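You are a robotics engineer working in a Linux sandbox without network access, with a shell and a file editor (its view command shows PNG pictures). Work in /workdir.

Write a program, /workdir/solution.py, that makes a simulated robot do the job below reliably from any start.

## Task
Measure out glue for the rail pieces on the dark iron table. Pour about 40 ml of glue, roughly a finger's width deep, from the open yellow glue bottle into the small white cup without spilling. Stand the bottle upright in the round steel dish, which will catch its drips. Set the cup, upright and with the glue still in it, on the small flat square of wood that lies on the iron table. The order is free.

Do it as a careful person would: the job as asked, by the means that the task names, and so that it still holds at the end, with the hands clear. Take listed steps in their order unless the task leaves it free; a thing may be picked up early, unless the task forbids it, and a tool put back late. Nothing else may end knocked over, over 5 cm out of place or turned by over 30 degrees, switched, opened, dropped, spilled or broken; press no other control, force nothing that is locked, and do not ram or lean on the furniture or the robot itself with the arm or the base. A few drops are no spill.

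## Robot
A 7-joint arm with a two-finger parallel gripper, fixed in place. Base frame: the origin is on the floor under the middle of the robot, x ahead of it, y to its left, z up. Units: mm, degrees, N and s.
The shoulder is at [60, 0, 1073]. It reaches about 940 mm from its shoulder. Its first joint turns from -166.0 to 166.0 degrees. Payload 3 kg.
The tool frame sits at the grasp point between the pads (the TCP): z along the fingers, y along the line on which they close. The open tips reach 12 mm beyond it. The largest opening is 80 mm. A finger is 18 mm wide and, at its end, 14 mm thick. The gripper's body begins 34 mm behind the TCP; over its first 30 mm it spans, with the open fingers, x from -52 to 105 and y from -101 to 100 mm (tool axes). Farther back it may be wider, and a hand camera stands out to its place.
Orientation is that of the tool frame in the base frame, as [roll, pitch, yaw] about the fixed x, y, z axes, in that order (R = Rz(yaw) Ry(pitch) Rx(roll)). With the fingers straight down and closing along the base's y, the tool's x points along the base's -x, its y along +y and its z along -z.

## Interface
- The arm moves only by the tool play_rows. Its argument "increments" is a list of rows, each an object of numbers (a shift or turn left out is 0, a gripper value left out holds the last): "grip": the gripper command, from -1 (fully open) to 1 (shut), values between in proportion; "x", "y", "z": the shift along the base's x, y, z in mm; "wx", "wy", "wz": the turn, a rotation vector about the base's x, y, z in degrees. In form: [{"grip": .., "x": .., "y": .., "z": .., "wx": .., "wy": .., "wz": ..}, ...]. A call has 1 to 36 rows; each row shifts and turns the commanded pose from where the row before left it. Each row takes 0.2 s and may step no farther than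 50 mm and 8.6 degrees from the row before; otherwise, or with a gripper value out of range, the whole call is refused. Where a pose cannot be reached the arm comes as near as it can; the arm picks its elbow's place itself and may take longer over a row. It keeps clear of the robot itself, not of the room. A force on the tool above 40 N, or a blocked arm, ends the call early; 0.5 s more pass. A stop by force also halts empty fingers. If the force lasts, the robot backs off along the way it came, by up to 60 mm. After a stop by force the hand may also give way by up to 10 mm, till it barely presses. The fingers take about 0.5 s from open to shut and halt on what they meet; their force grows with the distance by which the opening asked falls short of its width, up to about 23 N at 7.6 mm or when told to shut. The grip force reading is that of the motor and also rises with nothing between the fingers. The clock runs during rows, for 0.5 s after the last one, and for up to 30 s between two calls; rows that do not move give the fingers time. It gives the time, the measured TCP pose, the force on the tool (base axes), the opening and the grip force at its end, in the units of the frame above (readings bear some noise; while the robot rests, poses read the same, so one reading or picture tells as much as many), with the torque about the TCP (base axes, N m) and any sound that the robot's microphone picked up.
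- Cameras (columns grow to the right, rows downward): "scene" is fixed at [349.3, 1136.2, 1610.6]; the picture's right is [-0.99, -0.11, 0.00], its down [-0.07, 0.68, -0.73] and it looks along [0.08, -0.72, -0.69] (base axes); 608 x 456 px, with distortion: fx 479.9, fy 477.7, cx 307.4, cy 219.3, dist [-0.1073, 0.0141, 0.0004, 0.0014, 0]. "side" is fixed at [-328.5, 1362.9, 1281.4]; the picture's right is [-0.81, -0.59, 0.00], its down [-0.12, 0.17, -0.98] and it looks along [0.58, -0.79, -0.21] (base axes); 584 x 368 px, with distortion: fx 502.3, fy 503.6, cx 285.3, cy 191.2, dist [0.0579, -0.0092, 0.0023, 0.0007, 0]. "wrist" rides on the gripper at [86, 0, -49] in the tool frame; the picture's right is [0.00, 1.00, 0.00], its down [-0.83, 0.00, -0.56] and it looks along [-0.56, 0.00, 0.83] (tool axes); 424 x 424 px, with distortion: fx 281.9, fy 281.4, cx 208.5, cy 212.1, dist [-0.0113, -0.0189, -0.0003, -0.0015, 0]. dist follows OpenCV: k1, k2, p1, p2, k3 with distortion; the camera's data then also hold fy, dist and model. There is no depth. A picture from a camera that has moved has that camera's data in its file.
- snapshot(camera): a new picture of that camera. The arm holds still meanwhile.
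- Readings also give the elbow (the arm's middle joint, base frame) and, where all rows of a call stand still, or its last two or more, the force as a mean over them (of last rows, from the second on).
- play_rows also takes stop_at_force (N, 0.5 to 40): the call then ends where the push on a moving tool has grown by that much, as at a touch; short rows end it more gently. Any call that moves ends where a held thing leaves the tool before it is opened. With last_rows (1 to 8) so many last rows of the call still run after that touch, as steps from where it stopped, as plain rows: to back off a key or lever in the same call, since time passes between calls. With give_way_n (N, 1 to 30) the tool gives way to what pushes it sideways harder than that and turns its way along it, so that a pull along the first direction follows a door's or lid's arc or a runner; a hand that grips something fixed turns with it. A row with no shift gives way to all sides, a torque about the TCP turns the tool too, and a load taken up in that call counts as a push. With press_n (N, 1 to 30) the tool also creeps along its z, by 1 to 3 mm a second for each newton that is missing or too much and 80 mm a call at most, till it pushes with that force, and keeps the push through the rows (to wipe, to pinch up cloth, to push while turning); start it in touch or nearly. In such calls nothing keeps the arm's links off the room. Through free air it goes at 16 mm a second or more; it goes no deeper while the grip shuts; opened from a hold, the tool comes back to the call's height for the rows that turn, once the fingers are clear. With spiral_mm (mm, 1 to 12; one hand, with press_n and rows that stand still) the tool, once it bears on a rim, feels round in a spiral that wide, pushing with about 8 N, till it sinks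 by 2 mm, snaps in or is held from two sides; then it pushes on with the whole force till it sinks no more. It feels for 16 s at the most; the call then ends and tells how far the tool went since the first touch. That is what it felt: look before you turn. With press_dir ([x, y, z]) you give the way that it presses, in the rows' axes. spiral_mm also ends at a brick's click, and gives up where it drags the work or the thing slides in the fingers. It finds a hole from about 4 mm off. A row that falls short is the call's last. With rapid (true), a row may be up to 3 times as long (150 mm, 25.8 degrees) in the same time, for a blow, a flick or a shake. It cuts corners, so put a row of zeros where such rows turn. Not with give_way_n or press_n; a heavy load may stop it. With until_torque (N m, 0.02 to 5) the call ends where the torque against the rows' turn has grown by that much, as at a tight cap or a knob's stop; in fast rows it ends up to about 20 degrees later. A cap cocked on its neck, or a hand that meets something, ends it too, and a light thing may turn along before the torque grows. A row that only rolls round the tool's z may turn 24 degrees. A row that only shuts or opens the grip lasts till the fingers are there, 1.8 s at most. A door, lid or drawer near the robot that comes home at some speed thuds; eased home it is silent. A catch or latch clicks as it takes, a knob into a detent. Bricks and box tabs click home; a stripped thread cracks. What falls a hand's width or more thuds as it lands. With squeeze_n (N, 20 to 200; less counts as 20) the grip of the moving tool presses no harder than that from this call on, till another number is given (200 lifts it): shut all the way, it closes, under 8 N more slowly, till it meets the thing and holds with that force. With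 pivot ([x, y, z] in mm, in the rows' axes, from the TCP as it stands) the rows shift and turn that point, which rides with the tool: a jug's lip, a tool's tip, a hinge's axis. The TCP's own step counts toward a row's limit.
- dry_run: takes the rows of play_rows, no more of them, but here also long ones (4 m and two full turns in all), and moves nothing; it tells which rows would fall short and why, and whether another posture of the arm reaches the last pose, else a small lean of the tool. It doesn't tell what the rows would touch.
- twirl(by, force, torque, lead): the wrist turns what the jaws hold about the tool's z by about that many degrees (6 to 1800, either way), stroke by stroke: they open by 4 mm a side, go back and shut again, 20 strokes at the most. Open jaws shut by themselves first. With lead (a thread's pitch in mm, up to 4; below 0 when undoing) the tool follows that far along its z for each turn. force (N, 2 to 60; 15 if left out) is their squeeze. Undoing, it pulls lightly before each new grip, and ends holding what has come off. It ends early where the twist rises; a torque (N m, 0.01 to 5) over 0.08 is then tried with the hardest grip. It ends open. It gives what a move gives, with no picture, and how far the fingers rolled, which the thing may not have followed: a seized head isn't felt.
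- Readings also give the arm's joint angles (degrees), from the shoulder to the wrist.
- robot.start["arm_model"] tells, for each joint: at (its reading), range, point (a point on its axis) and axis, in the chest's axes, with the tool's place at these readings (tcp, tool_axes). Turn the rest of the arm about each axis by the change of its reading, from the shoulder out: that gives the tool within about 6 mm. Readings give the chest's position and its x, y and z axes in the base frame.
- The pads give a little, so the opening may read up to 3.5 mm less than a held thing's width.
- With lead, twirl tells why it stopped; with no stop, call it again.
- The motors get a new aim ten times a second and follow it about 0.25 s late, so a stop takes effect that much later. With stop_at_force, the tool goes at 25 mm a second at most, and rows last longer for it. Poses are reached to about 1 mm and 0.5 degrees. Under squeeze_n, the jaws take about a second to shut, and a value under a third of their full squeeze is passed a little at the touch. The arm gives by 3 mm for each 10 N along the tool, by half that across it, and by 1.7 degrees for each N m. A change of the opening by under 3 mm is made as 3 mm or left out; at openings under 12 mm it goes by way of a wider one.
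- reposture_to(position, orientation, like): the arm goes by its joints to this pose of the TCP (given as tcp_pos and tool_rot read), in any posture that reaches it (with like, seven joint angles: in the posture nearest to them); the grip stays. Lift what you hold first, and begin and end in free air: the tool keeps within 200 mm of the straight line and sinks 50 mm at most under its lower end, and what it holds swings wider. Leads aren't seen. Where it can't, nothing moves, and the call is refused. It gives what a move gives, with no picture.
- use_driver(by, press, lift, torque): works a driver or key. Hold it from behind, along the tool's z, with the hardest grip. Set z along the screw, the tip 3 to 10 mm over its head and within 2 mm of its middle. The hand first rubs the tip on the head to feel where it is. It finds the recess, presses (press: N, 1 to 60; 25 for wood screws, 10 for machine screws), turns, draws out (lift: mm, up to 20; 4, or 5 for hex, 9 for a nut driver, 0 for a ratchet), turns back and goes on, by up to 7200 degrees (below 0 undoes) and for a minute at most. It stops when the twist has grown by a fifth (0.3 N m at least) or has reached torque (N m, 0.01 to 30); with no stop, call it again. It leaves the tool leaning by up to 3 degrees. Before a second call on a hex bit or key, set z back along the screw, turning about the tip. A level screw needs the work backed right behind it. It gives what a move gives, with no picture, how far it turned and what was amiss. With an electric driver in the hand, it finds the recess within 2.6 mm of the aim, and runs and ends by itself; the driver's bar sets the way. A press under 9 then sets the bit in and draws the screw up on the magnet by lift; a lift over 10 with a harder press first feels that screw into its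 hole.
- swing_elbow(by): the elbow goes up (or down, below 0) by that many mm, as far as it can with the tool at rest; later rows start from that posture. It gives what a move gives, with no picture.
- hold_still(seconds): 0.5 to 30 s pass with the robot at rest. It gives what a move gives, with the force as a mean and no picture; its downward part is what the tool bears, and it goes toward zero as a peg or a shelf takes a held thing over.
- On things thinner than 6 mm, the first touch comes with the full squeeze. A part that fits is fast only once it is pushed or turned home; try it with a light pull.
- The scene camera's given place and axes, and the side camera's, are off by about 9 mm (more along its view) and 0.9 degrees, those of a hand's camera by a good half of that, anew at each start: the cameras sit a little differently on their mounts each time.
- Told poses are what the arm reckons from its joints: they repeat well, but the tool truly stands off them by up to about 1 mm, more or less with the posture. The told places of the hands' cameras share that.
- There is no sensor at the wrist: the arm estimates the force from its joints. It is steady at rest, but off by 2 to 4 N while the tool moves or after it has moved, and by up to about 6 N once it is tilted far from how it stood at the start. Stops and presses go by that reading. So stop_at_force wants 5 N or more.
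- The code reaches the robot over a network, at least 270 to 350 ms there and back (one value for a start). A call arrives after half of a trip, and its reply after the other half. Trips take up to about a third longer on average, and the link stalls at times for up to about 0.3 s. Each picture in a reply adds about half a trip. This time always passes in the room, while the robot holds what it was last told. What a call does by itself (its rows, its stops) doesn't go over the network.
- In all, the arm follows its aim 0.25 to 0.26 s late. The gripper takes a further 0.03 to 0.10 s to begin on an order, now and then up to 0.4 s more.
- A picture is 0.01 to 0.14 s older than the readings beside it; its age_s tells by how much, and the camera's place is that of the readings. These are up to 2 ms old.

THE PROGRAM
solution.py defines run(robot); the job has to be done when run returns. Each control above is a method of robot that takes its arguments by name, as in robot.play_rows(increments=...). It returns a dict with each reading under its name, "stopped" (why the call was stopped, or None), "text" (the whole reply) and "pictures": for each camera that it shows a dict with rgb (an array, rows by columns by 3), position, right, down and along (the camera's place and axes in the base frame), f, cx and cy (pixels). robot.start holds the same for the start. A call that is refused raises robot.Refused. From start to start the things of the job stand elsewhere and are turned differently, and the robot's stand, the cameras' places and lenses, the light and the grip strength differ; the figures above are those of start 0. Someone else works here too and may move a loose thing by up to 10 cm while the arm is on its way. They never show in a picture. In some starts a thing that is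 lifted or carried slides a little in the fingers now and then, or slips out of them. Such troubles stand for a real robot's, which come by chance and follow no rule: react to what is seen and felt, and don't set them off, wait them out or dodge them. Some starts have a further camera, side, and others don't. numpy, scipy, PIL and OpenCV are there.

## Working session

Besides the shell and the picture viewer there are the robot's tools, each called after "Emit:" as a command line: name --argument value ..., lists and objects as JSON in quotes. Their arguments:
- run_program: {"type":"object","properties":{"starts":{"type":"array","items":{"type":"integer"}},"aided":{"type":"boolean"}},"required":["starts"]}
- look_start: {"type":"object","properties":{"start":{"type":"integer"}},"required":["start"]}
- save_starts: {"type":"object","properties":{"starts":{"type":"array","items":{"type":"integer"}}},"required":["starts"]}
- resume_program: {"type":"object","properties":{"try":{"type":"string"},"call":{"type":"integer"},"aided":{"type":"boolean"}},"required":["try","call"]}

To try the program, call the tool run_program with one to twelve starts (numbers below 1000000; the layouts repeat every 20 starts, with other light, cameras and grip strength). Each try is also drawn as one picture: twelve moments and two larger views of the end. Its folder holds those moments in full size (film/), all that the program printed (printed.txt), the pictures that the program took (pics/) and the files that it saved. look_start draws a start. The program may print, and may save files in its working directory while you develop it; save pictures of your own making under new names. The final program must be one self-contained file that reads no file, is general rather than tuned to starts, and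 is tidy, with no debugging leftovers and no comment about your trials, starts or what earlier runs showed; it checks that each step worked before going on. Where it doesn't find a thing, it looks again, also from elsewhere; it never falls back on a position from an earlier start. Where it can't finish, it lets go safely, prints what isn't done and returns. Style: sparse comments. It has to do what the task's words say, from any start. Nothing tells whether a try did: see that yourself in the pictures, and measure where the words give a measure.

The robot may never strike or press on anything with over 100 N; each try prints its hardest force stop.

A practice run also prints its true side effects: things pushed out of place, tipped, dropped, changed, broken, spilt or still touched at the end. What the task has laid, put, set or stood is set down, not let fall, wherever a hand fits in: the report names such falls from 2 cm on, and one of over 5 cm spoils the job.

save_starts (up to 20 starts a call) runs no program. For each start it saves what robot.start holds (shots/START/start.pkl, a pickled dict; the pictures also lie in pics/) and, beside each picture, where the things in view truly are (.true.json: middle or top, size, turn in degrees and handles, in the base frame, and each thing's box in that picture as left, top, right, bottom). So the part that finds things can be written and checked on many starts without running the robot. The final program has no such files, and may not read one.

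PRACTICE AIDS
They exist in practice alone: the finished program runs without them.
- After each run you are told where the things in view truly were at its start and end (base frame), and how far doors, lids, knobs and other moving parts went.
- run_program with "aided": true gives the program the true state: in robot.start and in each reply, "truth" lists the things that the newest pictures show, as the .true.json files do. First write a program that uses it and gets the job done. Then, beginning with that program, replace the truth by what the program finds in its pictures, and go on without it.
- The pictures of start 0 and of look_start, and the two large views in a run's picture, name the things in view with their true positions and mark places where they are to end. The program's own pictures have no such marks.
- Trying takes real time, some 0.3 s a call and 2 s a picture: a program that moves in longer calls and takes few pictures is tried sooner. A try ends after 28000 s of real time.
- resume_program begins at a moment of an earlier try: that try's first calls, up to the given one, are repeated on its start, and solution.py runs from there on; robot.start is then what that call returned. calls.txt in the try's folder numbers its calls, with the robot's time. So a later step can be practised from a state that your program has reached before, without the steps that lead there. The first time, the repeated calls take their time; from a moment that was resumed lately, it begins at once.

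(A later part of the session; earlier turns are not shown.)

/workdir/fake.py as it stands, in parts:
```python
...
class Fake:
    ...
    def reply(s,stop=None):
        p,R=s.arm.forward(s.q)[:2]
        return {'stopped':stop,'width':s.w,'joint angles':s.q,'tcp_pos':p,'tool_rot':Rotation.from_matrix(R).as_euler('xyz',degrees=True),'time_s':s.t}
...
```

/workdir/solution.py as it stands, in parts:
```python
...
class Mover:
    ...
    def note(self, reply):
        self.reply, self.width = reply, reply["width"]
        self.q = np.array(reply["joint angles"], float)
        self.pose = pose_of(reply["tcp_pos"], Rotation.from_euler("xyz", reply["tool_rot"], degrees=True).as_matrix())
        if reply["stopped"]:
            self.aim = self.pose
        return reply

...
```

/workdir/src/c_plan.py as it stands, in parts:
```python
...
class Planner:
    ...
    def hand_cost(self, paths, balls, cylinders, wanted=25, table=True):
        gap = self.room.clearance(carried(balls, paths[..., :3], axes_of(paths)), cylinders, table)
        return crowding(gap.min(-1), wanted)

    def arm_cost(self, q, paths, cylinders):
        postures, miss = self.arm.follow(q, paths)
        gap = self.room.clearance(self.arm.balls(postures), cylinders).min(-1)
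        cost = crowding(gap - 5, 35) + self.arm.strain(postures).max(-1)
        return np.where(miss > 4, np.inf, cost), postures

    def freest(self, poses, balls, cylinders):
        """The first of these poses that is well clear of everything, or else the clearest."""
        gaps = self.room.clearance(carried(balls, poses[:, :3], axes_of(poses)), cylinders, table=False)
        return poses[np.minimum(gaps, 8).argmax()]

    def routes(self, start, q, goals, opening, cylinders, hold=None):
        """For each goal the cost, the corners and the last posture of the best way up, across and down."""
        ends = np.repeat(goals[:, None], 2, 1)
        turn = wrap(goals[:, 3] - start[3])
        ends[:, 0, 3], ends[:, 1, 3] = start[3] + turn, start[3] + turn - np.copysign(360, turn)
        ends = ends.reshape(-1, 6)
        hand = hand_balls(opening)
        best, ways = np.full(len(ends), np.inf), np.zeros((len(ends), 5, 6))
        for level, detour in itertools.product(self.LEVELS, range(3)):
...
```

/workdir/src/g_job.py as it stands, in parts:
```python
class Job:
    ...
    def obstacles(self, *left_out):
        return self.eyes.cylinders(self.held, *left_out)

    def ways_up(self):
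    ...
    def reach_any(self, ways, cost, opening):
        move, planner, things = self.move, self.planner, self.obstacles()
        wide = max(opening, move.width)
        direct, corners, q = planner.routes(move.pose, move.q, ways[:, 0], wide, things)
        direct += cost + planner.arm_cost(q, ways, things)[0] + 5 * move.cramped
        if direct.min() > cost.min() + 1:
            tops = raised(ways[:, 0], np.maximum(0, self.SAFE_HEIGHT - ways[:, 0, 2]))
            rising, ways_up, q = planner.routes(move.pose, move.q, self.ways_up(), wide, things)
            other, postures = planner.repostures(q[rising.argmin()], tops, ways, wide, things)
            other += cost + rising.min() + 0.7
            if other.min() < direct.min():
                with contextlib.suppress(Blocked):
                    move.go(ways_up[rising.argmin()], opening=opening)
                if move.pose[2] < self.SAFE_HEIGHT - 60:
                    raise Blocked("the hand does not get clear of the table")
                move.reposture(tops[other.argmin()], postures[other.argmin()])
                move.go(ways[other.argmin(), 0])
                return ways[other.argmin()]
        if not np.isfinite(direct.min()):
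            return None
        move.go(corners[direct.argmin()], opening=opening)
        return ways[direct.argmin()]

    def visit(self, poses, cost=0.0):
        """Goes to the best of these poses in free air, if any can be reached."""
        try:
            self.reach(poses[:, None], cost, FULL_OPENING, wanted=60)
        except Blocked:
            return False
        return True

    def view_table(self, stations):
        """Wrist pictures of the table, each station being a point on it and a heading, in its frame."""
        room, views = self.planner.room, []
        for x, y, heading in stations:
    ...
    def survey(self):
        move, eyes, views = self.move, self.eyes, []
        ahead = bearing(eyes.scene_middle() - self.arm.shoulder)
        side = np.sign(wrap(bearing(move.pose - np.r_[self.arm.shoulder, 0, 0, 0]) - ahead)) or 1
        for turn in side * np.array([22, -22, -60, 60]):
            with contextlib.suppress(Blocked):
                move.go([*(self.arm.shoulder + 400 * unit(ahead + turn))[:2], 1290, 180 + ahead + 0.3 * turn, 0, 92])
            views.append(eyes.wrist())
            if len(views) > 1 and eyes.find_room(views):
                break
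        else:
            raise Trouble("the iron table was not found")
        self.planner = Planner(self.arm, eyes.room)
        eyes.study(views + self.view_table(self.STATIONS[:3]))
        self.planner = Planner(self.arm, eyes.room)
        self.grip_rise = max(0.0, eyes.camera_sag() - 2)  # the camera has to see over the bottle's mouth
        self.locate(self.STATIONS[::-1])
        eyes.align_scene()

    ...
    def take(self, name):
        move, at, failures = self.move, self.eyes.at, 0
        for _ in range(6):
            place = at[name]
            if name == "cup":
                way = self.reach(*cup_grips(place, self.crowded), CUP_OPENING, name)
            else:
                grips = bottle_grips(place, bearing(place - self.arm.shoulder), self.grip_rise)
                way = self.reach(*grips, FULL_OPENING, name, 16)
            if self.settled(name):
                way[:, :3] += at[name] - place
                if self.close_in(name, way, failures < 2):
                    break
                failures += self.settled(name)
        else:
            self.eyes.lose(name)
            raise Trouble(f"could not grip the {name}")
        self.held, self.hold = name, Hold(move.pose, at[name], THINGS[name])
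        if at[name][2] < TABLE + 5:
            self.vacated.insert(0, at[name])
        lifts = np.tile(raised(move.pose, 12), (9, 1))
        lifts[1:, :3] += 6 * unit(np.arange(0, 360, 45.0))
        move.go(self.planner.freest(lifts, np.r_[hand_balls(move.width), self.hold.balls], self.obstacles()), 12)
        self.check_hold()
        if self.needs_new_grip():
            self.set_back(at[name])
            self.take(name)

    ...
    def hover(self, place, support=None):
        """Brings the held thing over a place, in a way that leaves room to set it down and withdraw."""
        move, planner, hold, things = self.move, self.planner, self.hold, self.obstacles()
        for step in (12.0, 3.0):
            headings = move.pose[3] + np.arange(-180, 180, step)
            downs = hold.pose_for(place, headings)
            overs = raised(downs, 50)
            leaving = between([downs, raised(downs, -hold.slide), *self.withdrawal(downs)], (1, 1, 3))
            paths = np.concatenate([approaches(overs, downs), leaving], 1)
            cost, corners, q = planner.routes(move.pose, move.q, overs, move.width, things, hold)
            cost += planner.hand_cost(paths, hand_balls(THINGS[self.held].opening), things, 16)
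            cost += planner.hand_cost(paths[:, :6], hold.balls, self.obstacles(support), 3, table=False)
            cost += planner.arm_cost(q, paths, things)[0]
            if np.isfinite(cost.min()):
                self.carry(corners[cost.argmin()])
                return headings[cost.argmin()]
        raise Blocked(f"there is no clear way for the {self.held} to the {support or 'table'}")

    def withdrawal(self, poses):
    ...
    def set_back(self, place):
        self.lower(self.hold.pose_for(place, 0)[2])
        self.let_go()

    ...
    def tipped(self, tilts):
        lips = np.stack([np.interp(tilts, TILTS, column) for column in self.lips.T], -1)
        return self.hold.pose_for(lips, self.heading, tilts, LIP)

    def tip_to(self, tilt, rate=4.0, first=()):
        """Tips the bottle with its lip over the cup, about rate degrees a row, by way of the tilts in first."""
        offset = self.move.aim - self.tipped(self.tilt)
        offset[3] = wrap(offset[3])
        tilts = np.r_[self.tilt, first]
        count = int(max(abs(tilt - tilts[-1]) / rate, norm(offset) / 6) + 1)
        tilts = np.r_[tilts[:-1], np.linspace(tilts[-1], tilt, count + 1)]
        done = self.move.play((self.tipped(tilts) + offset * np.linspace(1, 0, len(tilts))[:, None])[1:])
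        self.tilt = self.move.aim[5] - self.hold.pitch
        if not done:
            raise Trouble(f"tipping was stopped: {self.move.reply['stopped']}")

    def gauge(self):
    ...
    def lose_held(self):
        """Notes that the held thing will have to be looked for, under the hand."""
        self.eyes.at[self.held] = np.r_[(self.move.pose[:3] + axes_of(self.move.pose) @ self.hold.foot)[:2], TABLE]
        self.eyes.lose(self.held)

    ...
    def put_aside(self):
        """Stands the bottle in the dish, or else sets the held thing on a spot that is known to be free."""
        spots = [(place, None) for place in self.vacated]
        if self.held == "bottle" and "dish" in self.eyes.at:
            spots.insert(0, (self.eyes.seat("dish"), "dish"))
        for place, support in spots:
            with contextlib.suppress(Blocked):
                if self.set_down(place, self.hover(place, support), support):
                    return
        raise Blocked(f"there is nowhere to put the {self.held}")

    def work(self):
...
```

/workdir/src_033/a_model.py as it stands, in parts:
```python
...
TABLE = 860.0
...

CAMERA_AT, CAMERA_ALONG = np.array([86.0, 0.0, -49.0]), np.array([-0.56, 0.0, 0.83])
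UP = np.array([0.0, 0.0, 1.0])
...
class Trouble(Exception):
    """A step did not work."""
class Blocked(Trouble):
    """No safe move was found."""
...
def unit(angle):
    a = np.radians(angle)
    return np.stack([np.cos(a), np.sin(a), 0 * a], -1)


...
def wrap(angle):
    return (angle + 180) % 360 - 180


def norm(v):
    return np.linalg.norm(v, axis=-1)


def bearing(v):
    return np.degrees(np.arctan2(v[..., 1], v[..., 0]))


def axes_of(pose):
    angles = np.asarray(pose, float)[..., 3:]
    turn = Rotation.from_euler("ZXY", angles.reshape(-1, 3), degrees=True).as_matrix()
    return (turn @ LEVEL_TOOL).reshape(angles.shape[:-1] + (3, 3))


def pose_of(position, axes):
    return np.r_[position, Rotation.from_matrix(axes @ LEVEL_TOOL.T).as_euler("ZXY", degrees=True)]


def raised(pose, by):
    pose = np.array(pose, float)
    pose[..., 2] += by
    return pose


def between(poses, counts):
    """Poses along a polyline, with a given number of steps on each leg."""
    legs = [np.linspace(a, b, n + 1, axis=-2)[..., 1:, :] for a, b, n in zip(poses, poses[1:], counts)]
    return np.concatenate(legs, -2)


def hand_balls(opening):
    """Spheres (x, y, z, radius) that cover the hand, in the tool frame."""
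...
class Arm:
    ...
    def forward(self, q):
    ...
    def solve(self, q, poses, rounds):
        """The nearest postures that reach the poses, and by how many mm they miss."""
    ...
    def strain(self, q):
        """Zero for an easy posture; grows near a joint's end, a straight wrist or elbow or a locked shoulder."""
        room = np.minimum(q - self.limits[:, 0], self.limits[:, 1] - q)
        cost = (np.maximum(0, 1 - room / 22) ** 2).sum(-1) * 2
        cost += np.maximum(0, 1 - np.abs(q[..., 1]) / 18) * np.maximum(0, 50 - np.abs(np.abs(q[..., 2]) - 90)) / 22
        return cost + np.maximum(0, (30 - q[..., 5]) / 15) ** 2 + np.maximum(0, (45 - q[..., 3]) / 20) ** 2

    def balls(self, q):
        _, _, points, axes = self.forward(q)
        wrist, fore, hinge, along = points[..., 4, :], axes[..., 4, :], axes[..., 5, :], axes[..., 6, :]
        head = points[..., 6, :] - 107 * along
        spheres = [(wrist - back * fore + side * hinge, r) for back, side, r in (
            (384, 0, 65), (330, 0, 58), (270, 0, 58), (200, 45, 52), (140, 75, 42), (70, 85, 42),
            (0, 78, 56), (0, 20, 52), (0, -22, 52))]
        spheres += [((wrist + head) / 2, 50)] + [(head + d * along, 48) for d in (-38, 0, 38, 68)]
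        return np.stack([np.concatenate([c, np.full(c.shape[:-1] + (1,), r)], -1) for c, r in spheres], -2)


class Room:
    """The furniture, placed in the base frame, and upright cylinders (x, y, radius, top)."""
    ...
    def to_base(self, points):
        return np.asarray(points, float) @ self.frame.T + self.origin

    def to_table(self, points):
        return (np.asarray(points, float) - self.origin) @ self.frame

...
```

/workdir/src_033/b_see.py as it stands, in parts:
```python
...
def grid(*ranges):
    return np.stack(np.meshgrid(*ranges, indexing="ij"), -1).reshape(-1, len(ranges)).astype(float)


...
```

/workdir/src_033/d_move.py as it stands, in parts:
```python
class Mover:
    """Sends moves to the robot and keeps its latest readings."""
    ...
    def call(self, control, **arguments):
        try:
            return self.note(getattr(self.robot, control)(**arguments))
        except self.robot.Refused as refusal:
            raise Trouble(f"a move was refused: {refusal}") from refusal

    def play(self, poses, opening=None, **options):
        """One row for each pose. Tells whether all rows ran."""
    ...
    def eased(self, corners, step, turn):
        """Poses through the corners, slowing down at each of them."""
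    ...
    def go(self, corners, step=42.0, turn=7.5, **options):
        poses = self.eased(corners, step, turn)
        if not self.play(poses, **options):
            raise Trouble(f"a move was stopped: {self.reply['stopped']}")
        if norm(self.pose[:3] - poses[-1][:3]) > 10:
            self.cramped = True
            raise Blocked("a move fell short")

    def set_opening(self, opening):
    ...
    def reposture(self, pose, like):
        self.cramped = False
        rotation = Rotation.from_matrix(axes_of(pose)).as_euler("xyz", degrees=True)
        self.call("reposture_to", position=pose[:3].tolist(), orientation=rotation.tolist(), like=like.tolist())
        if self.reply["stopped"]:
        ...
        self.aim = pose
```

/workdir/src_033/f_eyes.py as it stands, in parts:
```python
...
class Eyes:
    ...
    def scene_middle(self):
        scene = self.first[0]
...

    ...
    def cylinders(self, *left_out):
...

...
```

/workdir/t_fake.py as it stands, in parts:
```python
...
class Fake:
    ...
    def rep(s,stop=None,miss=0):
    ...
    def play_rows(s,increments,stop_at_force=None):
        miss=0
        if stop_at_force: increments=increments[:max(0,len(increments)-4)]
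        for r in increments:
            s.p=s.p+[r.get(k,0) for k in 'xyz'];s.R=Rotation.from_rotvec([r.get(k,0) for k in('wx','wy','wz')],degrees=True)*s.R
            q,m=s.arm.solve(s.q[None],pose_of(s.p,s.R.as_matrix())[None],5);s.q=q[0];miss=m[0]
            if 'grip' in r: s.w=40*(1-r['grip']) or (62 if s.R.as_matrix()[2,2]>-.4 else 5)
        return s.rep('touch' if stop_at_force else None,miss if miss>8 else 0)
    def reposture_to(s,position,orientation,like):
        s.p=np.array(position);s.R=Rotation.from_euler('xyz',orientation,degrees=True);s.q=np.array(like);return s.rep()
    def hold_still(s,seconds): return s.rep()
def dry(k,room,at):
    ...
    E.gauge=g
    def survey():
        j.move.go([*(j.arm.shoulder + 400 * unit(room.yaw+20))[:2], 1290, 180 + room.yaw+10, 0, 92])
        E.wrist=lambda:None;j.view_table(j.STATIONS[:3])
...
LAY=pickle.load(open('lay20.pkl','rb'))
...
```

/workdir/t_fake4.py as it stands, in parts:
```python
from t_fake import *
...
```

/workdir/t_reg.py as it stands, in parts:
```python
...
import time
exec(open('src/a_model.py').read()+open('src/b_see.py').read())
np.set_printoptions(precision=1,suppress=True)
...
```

```bash
cd /workdir; python - <<'EOF'
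def sub(f,*pairs):
    s=open('src/'+f).read()
    for a,b in pairs:
        assert s.count(a)==1,(f,a,s.count(a)); s=s.replace(a,b)
    open('src/'+f,'w').write(s)
sub('a_model.py',
('''CAMERA_AT, CAMERA_ALONG =''','''MAST = (-160.0, 168.0, 27.0, 1600.0)  # x, y, radius and top of the mast on the robot's own stand
ROUND_THE_MAST = np.array([(100, -75, 65, 110, 25, 90, 55), (90, -80, -10, 105, 20, 90, 40),
                           (20, -20, 0, 115, 0, 85, 20)], float)  # postures from behind it to the front

CAMERA_AT, CAMERA_ALONG ='''),
('''    def balls(self, q):
        _, _, points, axes = self.forward(q)
''','''    def behind_mast(self, q):
        tcp, _, points, _ = self.forward(q)
        return wrap(np.diff(bearing(np.r_[points, [tcp]][:, :2] - MAST[:2]))).sum() < -140

    def balls(self, q):
        _, _, points, axes = self.forward(q)
'''))
sub('d_move.py',
('''raise Trouble(f"a move was refused''','''raise Blocked(f"a move was refused'''))
sub('c_plan.py',
('''    def routes(self''','''    def sidestep(self, pose, balls, cylinders):
        """A pose close by from which the way up is free, if it is not so from this one; else None."""
        reach, heading, rise = grid((0, 20, 40, 60, 80), np.arange(0, 360, 15), (0, 20)).T
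        outs = raised(np.tile(pose, (len(rise), 1)), rise)
        outs[:, :3] += reach[:, None] * unit(heading)
        paths = between([np.broadcast_to(pose, outs.shape), outs, raised(outs, 150)], (4, 12))
        cost = self.hand_cost(paths, balls, cylinders, 8, table=False) + reach / 60 - rise / 100
        cost += self.hand_cost(paths[:, 3:], balls, cylinders, 15, table=False)
        return outs[cost.argmin()] if np.isinf(cost[0]) and np.isfinite(cost.min()) else None

    def routes(self'''))
sub('g_job.py',
('''        return self.eyes.cylinders(self.held, *left_out)
''','''        return [MAST, *self.eyes.cylinders(self.held, *left_out)]

    def foot(self):
        return self.move.pose[:3] + axes_of(self.move.pose) @ self.hold.foot

    def load_balls(self):
        return np.r_[hand_balls(self.move.width), self.hold.balls]

    def swing_through(self, postures):
        """Goes by the joints, in short hops."""
        for q in between([self.move.q, *postures], [4] * len(postures)):
            self.move.reposture(pose_of(*self.arm.forward(q)[:2]), q)
'''),
('''                move.reposture(tops[other.argmin()], postures[other.argmin()])
''','''                try:
                    move.reposture(tops[other.argmin()], postures[other.argmin()])
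                except Blocked:
                    self.swing_through([postures[other.argmin()]])
'''),
('''        ahead = bearing(eyes.scene_middle() - self.arm.shoulder)
''','''        if self.arm.behind_mast(move.q):
            self.swing_through(ROUND_THE_MAST)
        ahead = bearing(eyes.scene_middle() - self.arm.shoulder)
'''),
('''            with contextlib.suppress(Blocked):
                move.go([*(self.arm.shoulder + 400 * unit(ahead + turn))[:2], 1290, 180 + ahead + 0.3 * turn, 0, 92])
''','''            x, y, _ = self.arm.shoulder + 400 * unit(min(min(ahead, 70) + turn, 92))  # short of the mast
            with contextlib.suppress(Blocked):
                move.go([x, y, 1290, 180 + ahead + 0.3 * turn, 0, 92])
'''),
('''self.planner.freest(lifts, np.r_[hand_balls(move.width), self.hold.balls], self.obstacles())''','''self.planner.freest(lifts, self.load_balls(), self.obstacles())'''),
('''        raise Blocked(f"there is no clear way for the {self.held} to the {support or 'table'}")
''','''        aside = planner.sidestep(move.pose, self.load_balls(), things)
        if aside is None:
            raise Blocked(f"there is no clear way for the {self.held} to the {support or 'table'}")
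        move.go(aside, 12)
        self.vacated.insert(0, np.r_[self.foot()[:2], TABLE])
        return self.hover(place, support)
'''),
('''np.r_[(self.move.pose[:3] + axes_of(self.move.pose) @ self.hold.foot)[:2], TABLE]''','''np.r_[self.foot()[:2], TABLE]'''),
('''        raise Blocked(f"there is nowhere to put the {self.held}")
''','''        if norm(self.foot() - self.eyes.at[self.held]) > 20:
            raise Blocked(f"there is nowhere to put the {self.held}")
        self.set_back(self.eyes.at[self.held])
'''))
EOF
sed -i 's/^    def survey():/    def survey():\n        f.q=np.array([30,-25,0,125,0,80,30.]);t,R=j.arm.forward(f.q)[:2];f.p=t;f.R=Rotation.from_matrix(R);j.move.note(f.rep());j.move.aim=j.move.pose/' t_fake.py
cat > t_fake9.py <<'EOF'
from t_fake import *
def one9(a):
    k,p=a;room=Room(*LAY[k][0]);at=dict(LAY[k][1]);t=time.time()
    at['cup']=room.to_base([*p,TABLE])
    u,L=dry(k,room,at);u=[x for x in u if 'ml' not in x or ' 0 ml' in x]
    return f'{k} {np.round(p)} {"FAIL" if u else "ok"} {len(L)} {round(time.time()-t)}s {sorted(set(l[14:] for l in L))}'
if __name__=='__main__':
    with Pool(2) as P:
        for r in P.imap(one9,[(12,p) for p in ((440,158),(400,160),(460,165),(420,175),(440,185),(390,190),(350,200),(350,240),(380,225),(440,135),(400,120))]+[(5,(457,196)),(14,(423,217))]): print(r,flush=True)
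EOF
export OMP_NUM_THREADS=1 OPENBLAS_NUM_THREADS=1; timeout 570 python t_fake9.py
```

```text
12 [440 158] ok 1 4s ['there is no clear way to the cup.']
12 [400 160] ok 0 8s []
12 [460 165] FAIL 18 3s ['', 'there is no clear way to the cup.']
12 [420 175] ok 1 19s ['there is no clear way for the cup to the wood.']
12 [440 185] FAIL 18 3s ['', 'there is no clear way to the cup.']
12 [390 190] ok 0 8s []
12 [350 200] FAIL 19 81s ['', 'a move fell short.', 'there is nowhere to put the cup.']
12 [350 240] ok 0 3s []
12 [380 225] FAIL 19 82s ['', 'a move fell short.', 'there is nowhere to put the cup.']
```

```bash
cd /workdir; cat > t_fake10.py <<'EOF'
from t_fake import *
import traceback
k=int(sys.argv[1]);room=Room(*LAY[k][0]);at=dict(LAY[k][1]);at['cup']=room.to_base([float(sys.argv[2]),float(sys.argv[3]),TABLE])
go=Mover.go;N=[0]
def go2(s,corners,*a,**kw):
    c=np.array(corners).reshape(-1,6)[-1];who=[f.name for f in traceback.extract_stack()][-4:-1]
    try: return go(s,corners,*a,**kw)
    except Blocked: print('SHORT',file=sys.stderr);raise
    finally:
        if 'close_in' not in who: print(who,(room.to_table(c[:3])-(0,0,860)).round(),round(wrap(c[3]-room.yaw)),c[4:].round(),s.q.round(),file=sys.stderr);N[0]+=1
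        if N[0]>int(sys.argv[4]): os._exit(0)
Mover.go=go2
print(dry(k,room,at))
EOF
export OMP_NUM_THREADS=1 OPENBLAS_NUM_THREADS=1; (timeout 100 python t_fake10.py 12 440 135 22 2>&1 | tail -18 > a1.txt &  timeout 100 python t_fake10.py 12 350 200 18 2>&1 | tail -15 > a2.txt; wait); cat a1.txt; echo; cat a2.txt
```

```text
SHORT
['dry', 'work', 'recover'] [ 397.  114. 3457.] -56 [ 8. 85.] [ 55.  -5.  -1.  21.  -4. 132. -67.]
SHORT
['dry', 'work', 'recover'] [ 396.  114. 6193.] -56 [ 8. 85.] [ 28.  -6.   0.  21.  -0.  64. -96.]
SHORT
['dry', 'work', 'recover'] [  394.   114. 11404.] -56 [ 8. 85.] [ 20. -17.   0.  39.   0.  33. -94.]
SHORT
['dry', 'work', 'recover'] [  392.   113. 21742.] -56 [ 8. 85.] [ 17. -19.   0.  39.   0.  20. -95.]
SHORT
['dry', 'work', 'recover'] [  391.   113. 42379.] -56 [ 8. 85.] [ 13. -20.   0.  39.   0.  13. -96.]
SHORT
['dry', 'work', 'recover'] [  389.   113. 83636.] -56 [ 8. 85.] [  7. -20.   0.  39.   0.   9. -97.]
SHORT
['dry', 'work', 'recover'] [   387.    113. 166142.] -56 [ 8. 85.] [ -1. -21.   0.  39.   0.   7. -98.]
SHORT
['dry', 'work', 'recover'] [   385.    113. 331151.] -56 [ 8. 85.] [ -16.  -11.    0.   21.    0.   14. -101.]
SHORT
['dry', 'work', 'recover'] [   384.    113. 661170.] -56 [ 8. 85.] [ -42.  -11.    0.   21.    0.   14. -109.]

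['dry', 'work', 'survey'] [ 116. -121.  430.] -170 [ 0. 92.] [ 29. -28.  -7. 115.  -4.  91.  13.]
['visit', 'reach', 'reach_any'] [247. 223. 363.] 135 [ 0. 68.] [ 35.  34.   3.  48.  20. 100.  86.]
['visit', 'reach', 'reach_any'] [197. 122. 348.] -165 [ 0. 80.] [33. 13.  6. 80.  3. 96. 24.]
['visit', 'reach', 'reach_any'] [289. -10. 363.] -110 [ 0. 68.] [ 25.  22.   6.  64. -17. 110. -42.]
['take', 'reach', 'reach_any'] [348. 255.  81.] -40 [-8. 34.] [ 51.  68.   2.  39. -58.  87. -81.]
['<lambda>', 'put', 'take'] [374. 235.  56.] -40 [-8. 34.] [ 49.  71.   2.  37. -58.  84. -82.]
SHORT
['<lambda>', 'put', 'hover'] [343. 286.  76.] -40 [-8. 34.] [ 60.  73. -21.  34. -35.  85. -86.]
(['the cup is not on the wood', 'the cup holds 0 ml of glue', 'the bottle is not in the dish'], ['Trying again: a move fell short.', 'Trying again: there is nowhere to put the cup.', 'Trying again: there is nowhere to put the cup.', 'Trying again: there is nowhere to put the cup.', 'Trying again: there is nowhere to put the cup.', 'Trying again: there is nowhere to put the cup.', 'Trying again: there is nowhere to put the cup.', 'Trying again: there is nowhere to put the cup.', 'Trying again: there is nowhere to put the cup.', 'Trying again: there is nowhere to put the cup.', 'Trying again: there is nowhere to put the cup.', 'Trying again: there is nowhere to put the cup.', 'Trying again: there is nowhere to put the cup.', 'Trying again: there is nowhere to put the cup.', 'Trying again: there is nowhere to put the cup.', 'Trying again: there is nowhere to put the cup.', 'Trying again: there is nowhere to put the cup.', 'Trying again: there is nowhere to put the cup.', 'GIVEUP'])
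```

```bash
cd /workdir; python - <<'EOF'
def sub(f,*pairs):
    s=open(f).read()
    for a,b in pairs:
        assert s.count(a)==1,(f,a,s.count(a)); s=s.replace(a,b)
    open(f,'w').write(s)
sub('src/c_plan.py',
('def sidestep(self, pose, balls, cylinders):','def sidestep(self, pose, q, balls, cylinders):'),
('''        cost += self.hand_cost(paths[:, 3:], balls, cylinders, 15, table=False)
        return outs[cost.argmin()] if np.isinf(cost[0]) and np.isfinite(cost.min()) else None
''','''        cost += self.hand_cost(paths[:, 3:], balls, cylinders, 15, table=False)
        cost += self.arm_cost(q, paths, cylinders)[0]
        return outs[cost.argmin()] if np.isinf(cost[0]) and np.isfinite(cost.min()) else None
'''))
sub('src/g_job.py',('planner.sidestep(move.pose, self.load_balls()','planner.sidestep(move.pose, move.q, self.load_balls()'))
sub('t_fake.py',("        return s.rep('touch' if stop_at_force else None,miss if miss>8 else 0)",
"""        r=s.rep('touch' if stop_at_force else None)
        if miss>8:
            t,R=s.arm.forward(s.q)[:2];r['tcp_pos']=t+[0,0,11*(norm(t-s.p)<10)]
        return r"""))
EOF
export OMP_NUM_THREADS=1 OPENBLAS_NUM_THREADS=1; (timeout 100 python t_fake10.py 12 440 135 14 2>&1 | tail -18 > a1.txt &  timeout 100 python t_fake10.py 12 350 200 24 2>&1 | tail -25 |cut -c1-200 > a2.txt; wait); cat a1.txt; echo; cat a2.txt
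```

```text
SHORT
['dry', 'work', 'recover'] [-237.  343.   60.] -56 [ 8. 85.] [120.  99.  18.   6. -63. 142. -74.]
SHORT
['dry', 'work', 'recover'] [-427.  288.  -24.] -56 [ 8. 85.] [139.  99.  16.   6. -58. 143. -52.]
SHORT
['dry', 'work', 'recover'] [-597.  195.  -28.] -56 [ 8. 85.] [155.  99.  16.   6. -54. 145. -30.]
SHORT
['dry', 'work', 'recover'] [-706.   69.  -30.] -56 [ 8. 85.] [164.  99.  17.   6. -50. 148. -12.]
SHORT
['dry', 'work', 'recover'] [-748.  -24.  -35.] -56 [ 8. 85.] [164.  99.  22.   6. -48. 149.  -5.]
SHORT
['dry', 'work', 'recover'] [-749.  -47.  -40.] -56 [ 8. 85.] [164.  99.  23.   6. -49. 149.  -5.]
SHORT
['dry', 'work', 'recover'] [-748.  -50.  -39.] -56 [ 8. 85.] [164.  99.  24.   6. -50. 150.  -5.]
SHORT
['dry', 'work', 'recover'] [-748.  -50.  -39.] -56 [ 8. 85.] [164.  99.  24.   6. -50. 150.  -5.]
SHORT
['dry', 'work', 'recover'] [-748.  -49.  -39.] -56 [ 8. 85.] [164.  99.  24.   6. -50. 149.  -5.]

['dry', 'work', 'survey'] [ 116. -121.  430.] -170 [ 0. 92.] [ 29. -28.  -7. 115.  -4.  91.  13.]
['visit', 'reach', 'reach_any'] [247. 223. 363.] 135 [ 0. 68.] [ 35.  34.   3.  48.  20. 100.  86.]
['visit', 'reach', 'reach_any'] [197. 122. 348.] -165 [ 0. 80.] [33. 13.  6. 80.  3. 96. 24.]
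['visit', 'reach', 'reach_any'] [289. -10. 363.] -110 [ 0. 68.] [ 25.  22.   6.  64. -17. 110. -42.]
['take', 'reach', 'reach_any'] [348. 255.  81.] -40 [-8. 34.] [ 51.  68.   2.  39. -58.  87. -81.]
['<lambda>', 'put', 'take'] [374. 235.  56.] -40 [-8. 34.] [ 49.  71.   2.  37. -58.  84. -82.]
['<lambda>', 'put', 'hover'] [322. 264.  56.] -40 [-8. 34.] [ 53.  66.   3.  46. -58.  86. -76.]
['hover', 'hover', 'carry'] [322. 264. 246.] -40 [-8. 34.] [ 56.  64.  -5.  25. -52.  99. -95.]
SHORT
['hover', 'hover', 'carry'] [151. 158. 114.] -40 [-8. 34.] [  56.   99.   -9.    6.  -71.  138. -138.]
```

```bash
cd /workdir; cat src/*.py > solution.py; cat >> solution.py <<'EOF'


def run(robot):
    np.set_printoptions(precision=1, suppress=True, linewidth=200)
    m = Mover(robot)
    m.go([600, 200, 1200, 180, 0, 90])
    for rows in ([dict(x=40)] * 4, [dict(x=10)] * 3, [dict(x=20)] * 3, [dict(x=-20)], [dict(x=-30)] * 3, [dict(x=30)] * 6, [dict(x=-30)] * 3):
        r = robot.play_rows(increments=rows); m.note(r)
        print(sum(x["x"] for x in rows), m.pose, m.q, r["stopped"], [k for k in r if k not in robot.start], "|", " ".join(l for l in r["text"].splitlines() if ":" not in l[:16] or l.startswith(("note", "stop")))[:500])
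EOF
```

```text
(no output)
```

Emit:
run_program --starts '[0]' --aided true

```text
start 0: the program ran to its end; ended at 15 s after 8 calls; force stops 0; side effects: none; picture: runs/041_start0/film.png
truly, at the start (base frame, mm): glue bottle middle [777.0, 374.0, 944.0], turned 29.0 degrees; glue cup middle [664.0, 372.0, 886.0], turned -178.0 degrees; steel parts dish middle [418.0, 681.0, 881.0], turned -164.0 degrees; rail offcut middle [506.0, 374.0, 870.0], turned 4.0 degrees
truly, at the end (base frame, mm): glue bottle middle [777.0, 374.0, 944.0], turned 29.0 degrees; glue cup middle [664.0, 372.0, 886.0], turned -178.0 degrees; steel parts dish middle [418.0, 681.0, 881.0], turned -164.0 degrees; rail offcut middle [506.0, 374.0, 870.0], turned 4.0 degrees; red nozzle cover middle [670.0, 173.0, 907.0], turned 90.0 degrees; fence middle [699.0, 256.0, 891.0], slid to 0.0 (shut -920.0, open 570.0); nozzle cap middle [670.0, 173.0, 886.0], turned 90.0 degrees; middle bar clamp pull pin middle [873.0, 52.0, 964.0], slid to -0.0 (shut 0.0, open 7.0); middle bar clamp tail stop middle [882.0, 52.0, 912.0], slid to 0.0 (shut -337.0, open 180.0); upper right bar clamp tail stop middle [882.0, 464.0, 986.0], slid to 0.0 (shut -337.0, open 180.0); upper right bar clamp pull pin middle [873.0, 464.0, 934.0], slid to -0.0 (shut 0.0, open 7.0)
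truly, parts that move: fence slides from -920 (shut) to 570 (open) mm: 0 at the start, 0 to 0 on the way, 0 at the end; middle bar clamp pull pin slides from 0 (shut) to 7 (open) mm: -0 at the start, -0 to -0 on the way, -0 at the end; middle bar clamp tail stop slides from -337 (shut) to 180 (open) mm: 0 at the start, 0 to 0 on the way, 0 at the end; upper right bar clamp tail stop slides from -337 (shut) to 180 (open) mm: 0 at the start, 0 to 0 on the way, 0 at the end; upper right bar clamp pull pin slides from 0 (shut) to 7 (open) mm: -0 at the start, -0 to -0 on the way, -0 at the end
160 [ 758.1  200.6 1198.7 -179.9   -0.1   90.2] [ 20.7  47.  -14.3  29.   10.8 104.4  13.5] None ["joints allow a turn about the tool's z of"] | joints allow a turn about the tool's z of: [0.0, 0.0]
30 [ 757.9  200.8 1198.7 -179.9    0.    90.1] [ 20.8  47.  -14.3  29.1  10.8 104.5  13.5] None ['out of reach, approached as far as the arm can', "joints allow a turn about the tool's z of"] | out of reach, approached as far as the arm can: row 1 (row 1: the arm is stretched; short by 12.0 mm and 0.0 degrees) joints allow a turn about the tool's z of: [110.0, -220.0]
60 [ 757.9  200.8 1198.7 -179.9    0.    90.1] [ 20.8  47.  -14.3  29.1  10.8 104.5  13.5] None ['out of reach, approached as far as the arm can', "joints allow a turn about the tool's z of"] | out of reach, approached as far as the arm can: row 1 (row 1: the arm is stretched; short by 20.0 mm and 0.0 degrees) joints allow a turn about the tool's z of: [100.0, -230.0]
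-20 [ 738.5  200.8 1198.1 -179.9    0.    90.1] [ 25.4  34.3 -15.8  51.5   8.8  95.1  12.9] None ["joints allow a turn about the tool's z of"] | joints allow a turn about the tool's z of: [110.0, -230.0]
-90 [ 647.9  200.8 1198.4 -179.9    0.    90.2] [ 32.6  11.5 -15.6  85.5   3.   83.3  16.8] None ["joints allow a turn about the tool's z of"] | joints allow a turn about the tool's z of: [100.0, -230.0]
180 [ 759.2  200.2 1197.3 -179.8    0.    90.3] [ 20.7  46.8 -13.9  29.6  10.3 104.   13.5] None ['out of reach, approached as far as the arm can', "joints allow a turn about the tool's z of"] | out of reach, approached as far as the arm can: row 4 (row 4: the arm is stretched; short by 10.0 mm and 0.0 degrees) joints allow a turn about the tool's z of: [100.0, -230.0]
-90 [ 667.9  200.6 1198.1 -179.8    0.    90.3] [26.3 15.2 -9.5 80.2  2.4 84.6 16.7] None ["joints allow a turn about the tool's z of"] | joints allow a turn about the tool's z of: [100.0, -230.0]
```

```bash
cd /workdir; python - <<'EOF'
def sub(f,*pairs):
    s=open(f).read()
    for a,b in pairs:
        assert s.count(a)==1,(f,a,s.count(a)); s=s.replace(a,b)
    open(f,'w').write(s)
sub('src/d_move.py',
('''                return False
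            self.aim = chunk[-1]
''','''                return False
            if norm(self.pose[:3] - chunk[-1, :3]) > 12 or any(name.startswith("out of reach") for name in self.reply):
                self.aim, self.cramped = self.pose, True
                raise Blocked("a move fell short")
            self.aim = chunk[-1]
'''),
('''        poses = self.eased(corners, step, turn)
        if not self.play(poses, **options):
            raise Trouble(f"a move was stopped: {self.reply['stopped']}")
        if norm(self.pose[:3] - poses[-1][:3]) > 10:
            self.cramped = True
            raise Blocked("a move fell short")
''','''        if not self.play(self.eased(corners, step, turn), **options):
            raise Trouble(f"a move was stopped: {self.reply['stopped']}")
'''))
sub('src/g_job.py',
('''        done = self.move.play((self.tipped(tilts) + offset * np.linspace(1, 0, len(tilts))[:, None])[1:])
        self.tilt = self.move.aim[5] - self.hold.pitch
        if not done:
            raise Trouble(f"tipping was stopped: {self.move.reply['stopped']}")
''','''        try:
            if not self.move.play((self.tipped(tilts) + offset * np.linspace(1, 0, len(tilts))[:, None])[1:]):
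                raise Trouble(f"tipping was stopped: {self.move.reply['stopped']}")
        finally:
            self.tilt = self.move.aim[5] - self.hold.pitch
'''))
s=open('t_fake.py').read()
a=s.index("        for r in increments:");b=s.index("    def reposture_to")
s=s[:a]+'''        for r in increments:
            p=s.p+[r.get(k,0) for k in 'xyz'];R=Rotation.from_rotvec([r.get(k,0) for k in('wx','wy','wz')],degrees=True)*s.R
            q,m=s.arm.solve(s.q[None],pose_of(p,R.as_matrix())[None],5)
            if m[0]>6 or q[0,3]<24: return {**s.rep(),'out of reach':1}
            s.q,s.p,s.R=q[0],p,R
            if 'grip' in r: s.w=40*(1-r['grip']) or (62 if s.R.as_matrix()[2,2]>-.4 else 5)
        return s.rep('touch' if stop_at_force else None)
'''+s[b:]
open('t_fake.py','w').write(s)
EOF
export OMP_NUM_THREADS=1 OPENBLAS_NUM_THREADS=1; (timeout 100 python t_fake10.py 12 440 135 14 2>&1 | tail -22 |cut -c1-200> a1.txt &  timeout 100 python t_fake10.py 12 350 200 24 2>&1 | tail -25 |cut -c1-200 > a2.txt; wait); cat a1.txt; echo; cat a2.txt
```

```text
['dry', 'work', 'survey'] [ 116. -121.  430.] -170 [ 0. 92.] [ 29. -28.  -7. 115.  -4.  91.  13.]
['visit', 'reach', 'reach_any'] [247. 223. 363.] 135 [ 0. 68.] [ 35.  34.   3.  48.  20. 100.  86.]
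['visit', 'reach', 'reach_any'] [197. 122. 348.] -165 [ 0. 80.] [33. 13.  6. 80.  3. 96. 24.]
['visit', 'reach', 'reach_any'] [289. -10. 363.] -110 [ 0. 68.] [ 25.  22.   6.  64. -17. 110. -42.]
['take', 'reach', 'reach_any'] [289. -10. 363.] -110 [ 0. 68.] [ 25.  22.   6.  64. -17. 110. -42.]
SHORT
['take', 'reach', 'reach_any'] [402. 114. 112.] -56 [ 8. 85.] [ 17.  54.  53.  25. -49. 101. -87.]
SHORT
['dry', 'work', 'recover'] [401. 114. 370.] -56 [ 8. 85.] [ 18.  53.  49.  26. -45. 100. -87.]
['take', 'reach', 'reach_any'] [402. 114. 353.] -56 [ 8. 85.] [ 18.  52.  45.  26. -41. 100. -88.]
['take', 'reach', 'reach_any'] [200. 221. 149.] -51 [ 0. 14.] [ 64.  44.  -0.  78. -65. 102. -52.]
['<lambda>', 'put', 'take'] [249. 161. 112.] -51 [ 0. 14.] [ 58.  42.  -2.  87. -67.  94. -49.]
['put', 'hover', 'carry'] [249. 161. 197.] -51 [ 0. 14.] [ 59.  35.  -2.  87. -67.  97. -55.]
['put', 'hover', 'carry'] [110. 326. 164.] -39 [ 0. 14.] [ 72.  48.   3.  69. -68. 105. -56.]
['<lambda>', 'put', 'set_down'] [110. 326. 164.] -39 [ 0. 14.] [ 72.  48.   3.  69. -68. 105. -56.]
['<lambda>', 'put', 'set_down'] [110. 326. 146.] -39 [ 0. 14.] [ 72.  49.   3.  69. -68. 104. -55.]
['put', 'set_down', 'let_go'] [ 89. 343. 208.] -39 [ 0. 14.] [ 75.  48.   3.  63. -69. 109. -61.]

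['visit', 'reach', 'reach_any'] [247. 223. 363.] 135 [ 0. 68.] [ 35.  34.   3.  48.  20. 100.  86.]
['visit', 'reach', 'reach_any'] [197. 122. 348.] -165 [ 0. 80.] [33. 13.  6. 80.  3. 96. 24.]
['visit', 'reach', 'reach_any'] [289. -10. 363.] -110 [ 0. 68.] [ 25.  22.   6.  64. -17. 110. -42.]
['take', 'reach', 'reach_any'] [348. 255.  81.] -40 [-8. 34.] [ 51.  68.   2.  39. -58.  87. -81.]
['<lambda>', 'put', 'take'] [374. 235.  56.] -40 [-8. 34.] [ 49.  71.   2.  37. -58.  84. -82.]
['<lambda>', 'put', 'hover'] [322. 264.  56.] -40 [-8. 34.] [ 53.  66.   3.  46. -58.  86. -76.]
['hover', 'hover', 'carry'] [322. 264. 246.] -40 [-8. 34.] [ 56.  64.  -5.  25. -52.  99. -95.]
SHORT
['hover', 'hover', 'carry'] [151. 158. 114.] -40 [-8. 34.] [ 56.  64.  -5.  25. -52.  99. -95.]
['put_aside', 'hover', 'carry'] [322. 264. 246.] -40 [-8. 34.] [ 57.  64.  -9.  26. -48.  98. -95.]
['put_aside', 'hover', 'carry'] [322. 264.  94.] -40 [-8. 34.] [ 57.  63.  -6.  47. -50.  85. -80.]
['recover', 'put_aside', 'set_down'] [322. 264.  94.] -40 [-8. 34.] [ 57.  63.  -6.  47. -50.  85. -80.]
['recover', 'put_aside', 'set_down'] [322. 264.  76.] -40 [-8. 34.] [ 57.  64.  -6.  47. -50.  85. -79.]
['put_aside', 'set_down', 'let_go'] [296. 290.  83.] -40 [-8. 34.] [ 59.  68.  -6.  39. -49.  89. -80.]
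['take', 'reach', 'reach_any'] [194. 215. 149.] -45 [ 0. 14.] [ 72.  39. -12.  88. -62.  92. -52.]
['<lambda>', 'put', 'take'] [249. 161. 112.] -45 [ 0. 14.] [ 67.  39. -14.  94. -65.  84. -49.]
['put', 'hover', 'carry'] [249. 161. 197.] -45 [ 0. 14.] [ 68.  31. -15.  94. -66.  87. -56.]
['put', 'hover', 'carry'] [111. 326. 164.] -45 [ 0. 14.] [ 79.  54.  -9.  60. -58. 107. -60.]
['<lambda>', 'put', 'set_down'] [111. 326. 164.] -45 [ 0. 14.] [ 79.  54.  -9.  60. -58. 107. -60.]
['<lambda>', 'put', 'set_down'] [111. 326. 146.] -45 [ 0. 14.] [ 79.  55.  -9.  60. -58. 107. -59.]
['put', 'set_down', 'let_go'] [ 91. 345. 208.] -45 [-0. 14.] [ 81.  56. -10.  50. -59. 112. -66.]
['take', 'reach', 'reach_any'] [ 91. 345. 350.] -45 [-0. 14.] [ 83.  60. -21.  28. -57. 118. -86.]
['take', 'reach', 'reach_any'] [262. 212. 112.] -52 [ 8. 85.] [ 52.  29. -11.  96.  -1.  48. -84.]
['<lambda>', 'put', 'take'] [269. 213.  54.] -52 [ 8. 85.] [ 51.  34. -10.  96.   0.  42. -85.]
['put', 'hover', 'carry'] [269. 213.  78.] -52 [ 8. 85.] [ 51.  32. -11.  95.  -0.  45. -85.]
```

```bash
cd /workdir; sed -i 's|np.maximum(0, (45 - q\[..., 3\]) / 20) \*\* 2|np.maximum(0, (45 - q[..., 3]) / 9) ** 2|' src/a_model.py; grep -n "45 - q" src/a_model.py; export OMP_NUM_THREADS=1 OPENBLAS_NUM_THREADS=1; timeout 200 python t_fake4.py; timeout 370 python t_fake9.py
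```

```text
197:        return cost + np.maximum(0, (30 - q[..., 5]) / 15) ** 2 + np.maximum(0, (45 - q[..., 3]) / 9) ** 2
0 0 c 70 (gap 26/-1) | b 112 (gap 42/8) | b 112 (gap 36/1)
1 0 c 70 (gap 20/1) | b 112 (gap 29/1) | b 112 (gap 43/12)
2 0 c 70 (gap 33/1) | b 127 (gap 35/19) | b 112 (gap 38/11)
3 0 c 70 (gap 22/1) | b 112 (gap 41/7) | b 124 (gap 51/16)
4 0 c 70 (gap 31/1) | b 112 (gap 35/-0) | b 132 (gap 46/12)
5 0 c 70 (gap 11/-23) | b 112 (gap 34/6) | b 112 (gap 44/12)
6 0 c 70 (gap 29/-4) | b 112 (gap 42/8) | b 112 (gap 36/8)
7 0 c 72 (gap 29/-5) | b 112 (gap 35/-0) | b 112 (gap 44/12)
8 0 c 69 (gap 19/-2) | b 127 (gap 48/19) | b 112 (gap 38/12)
9 0 c 70 (gap 36/1) | b 112 (gap 35/-0) | b 112 (gap 44/12)
10 0 c 70 (gap 33/-1) | b 112 (gap 34/-1) | b 112 (gap 44/12)
11 0 c 72 (gap 18/13) | b 112 (gap 36/2) | b 112 (gap 44/12)
12 0 c 222 (gap 53/18) | b 127 (gap 54/19) | b 112 (gap 44/12)
13 0 c 70 (gap 34/-1) | b 112 (gap 34/-1) | b 112 (gap 41/12)
14 0 c 70 (gap 20/1) | b 112 (gap 35/0) | b 124 (gap 51/16)
15 0 c 70 (gap 36/1) | b 112 (gap 40/12) | b 112 (gap 44/12)
16 0 c 70 (gap 21/1) | b 112 (gap 42/8) | b 112 (gap 36/1)
17 0 c 70 (gap 33/-1) | b 112 (gap 40/18) | b 112 (gap 36/1)
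18 0 c 70 (gap 23/1) | b 112 (gap 44/18) | b 112 (gap 38/5)
19 0 c 70 (gap 33/1) | b 112 (gap 39/16) | b 112 (gap 42/12)
12 [440 158] ok 1 4s ['there is no clear way to the cup.']
12 [400 160] ok 0 7s []
12 [460 165] FAIL 18 2s ['', 'there is no clear way to the cup.']
12 [420 175] ok 1 18s ['there is no clear way for the cup to the wood.']
12 [440 185] FAIL 18 2s ['', 'there is no clear way to the cup.']
12 [390 190] ok 0 8s []
12 [350 200] ok 0 7s []
12 [350 240] ok 0 3s []
12 [380 225] ok 0 8s []
12 [440 135] ok 1 4s ['a move fell short.']
12 [400 120] ok 0 3s []
5 [457 196] ok 1 10s ['there is no clear way to the cup.']
14 [423 217] FAIL 18 3s ['', 'there is no clear way to the cup.']
```

```bash
cd /workdir; python - <<'EOF'
def sub(f,*pairs):
    s=open(f).read()
    for a,b in pairs:
        assert s.count(a)==1,(f,a,s.count(a)); s=s.replace(a,b)
    open(f,'w').write(s)
sub('src/g_job.py',('        aside = planner.sidestep(move.pose, move.q, self.load_balls(), things)\n','        aside = planner.sidestep(move.pose, move.q, self.load_balls(), things) if self.crowded else None\n'))
EOF
export OMP_NUM_THREADS=1 OPENBLAS_NUM_THREADS=1; timeout 100 python t_fake4.py | grep "^12"; timeout 170 python t_fake9.py; timeout 280 python t_fake8.py 200 290 | grep -v "ok 0"; cat src/*.py z_log.py > solution.py; rm -rf runs/*/pics
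```

```text
12 1 c 50 (gap 11/-23) | b 97 (gap 54/20) | c 70 (gap 25/-4) | b 112 (gap 39/4) | b 112 (gap 37/3)
12 [440 158] ok 1 4s ['there is no clear way to the cup.']
12 [400 160] ok 1 11s ['there is no clear way for the cup to the wood.']
12 [460 165] FAIL 18 3s ['', 'there is no clear way to the cup.']
12 [420 175] ok 1 10s ['there is no clear way for the cup to the wood.']
12 [440 185] FAIL 18 2s ['', 'there is no clear way to the cup.']
12 [390 190] ok 1 14s ['there is no clear way for the cup to the wood.']
12 [350 200] ok 2 18s ['there is no clear way for the cup to the wood.', 'there is nowhere to put the cup.']
12 [350 240] ok 0 4s []
12 [380 225] ok 2 18s ['there is no clear way for the cup to the wood.', 'there is nowhere to put the cup.']
12 [440 135] ok 1 4s ['a move fell short.']
12 [400 120] ok 0 3s []
5 [457 196] ok 1 9s ['there is no clear way to the cup.']
14 [423 217] FAIL 18 3s ['', 'there is no clear way to the cup.']
204 4 dish [155. 423.] ok 1 6s ['there is no clear way for the bottle to the dish.']
212 12 bottle [292. 238.] ok 1 4s ['there is no clear way to the cup.']
232 12 dish [ 70. 371.] ok 1 11s ['there is no clear way for the cup to the wood.']
252 12 wood [ 53. 155.] ok 1 10s ['there is no clear way for the cup to the wood.']
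272 12 bottle [213. 103.] ok 1 10s ['there is no clear way for the cup to the wood.']
```

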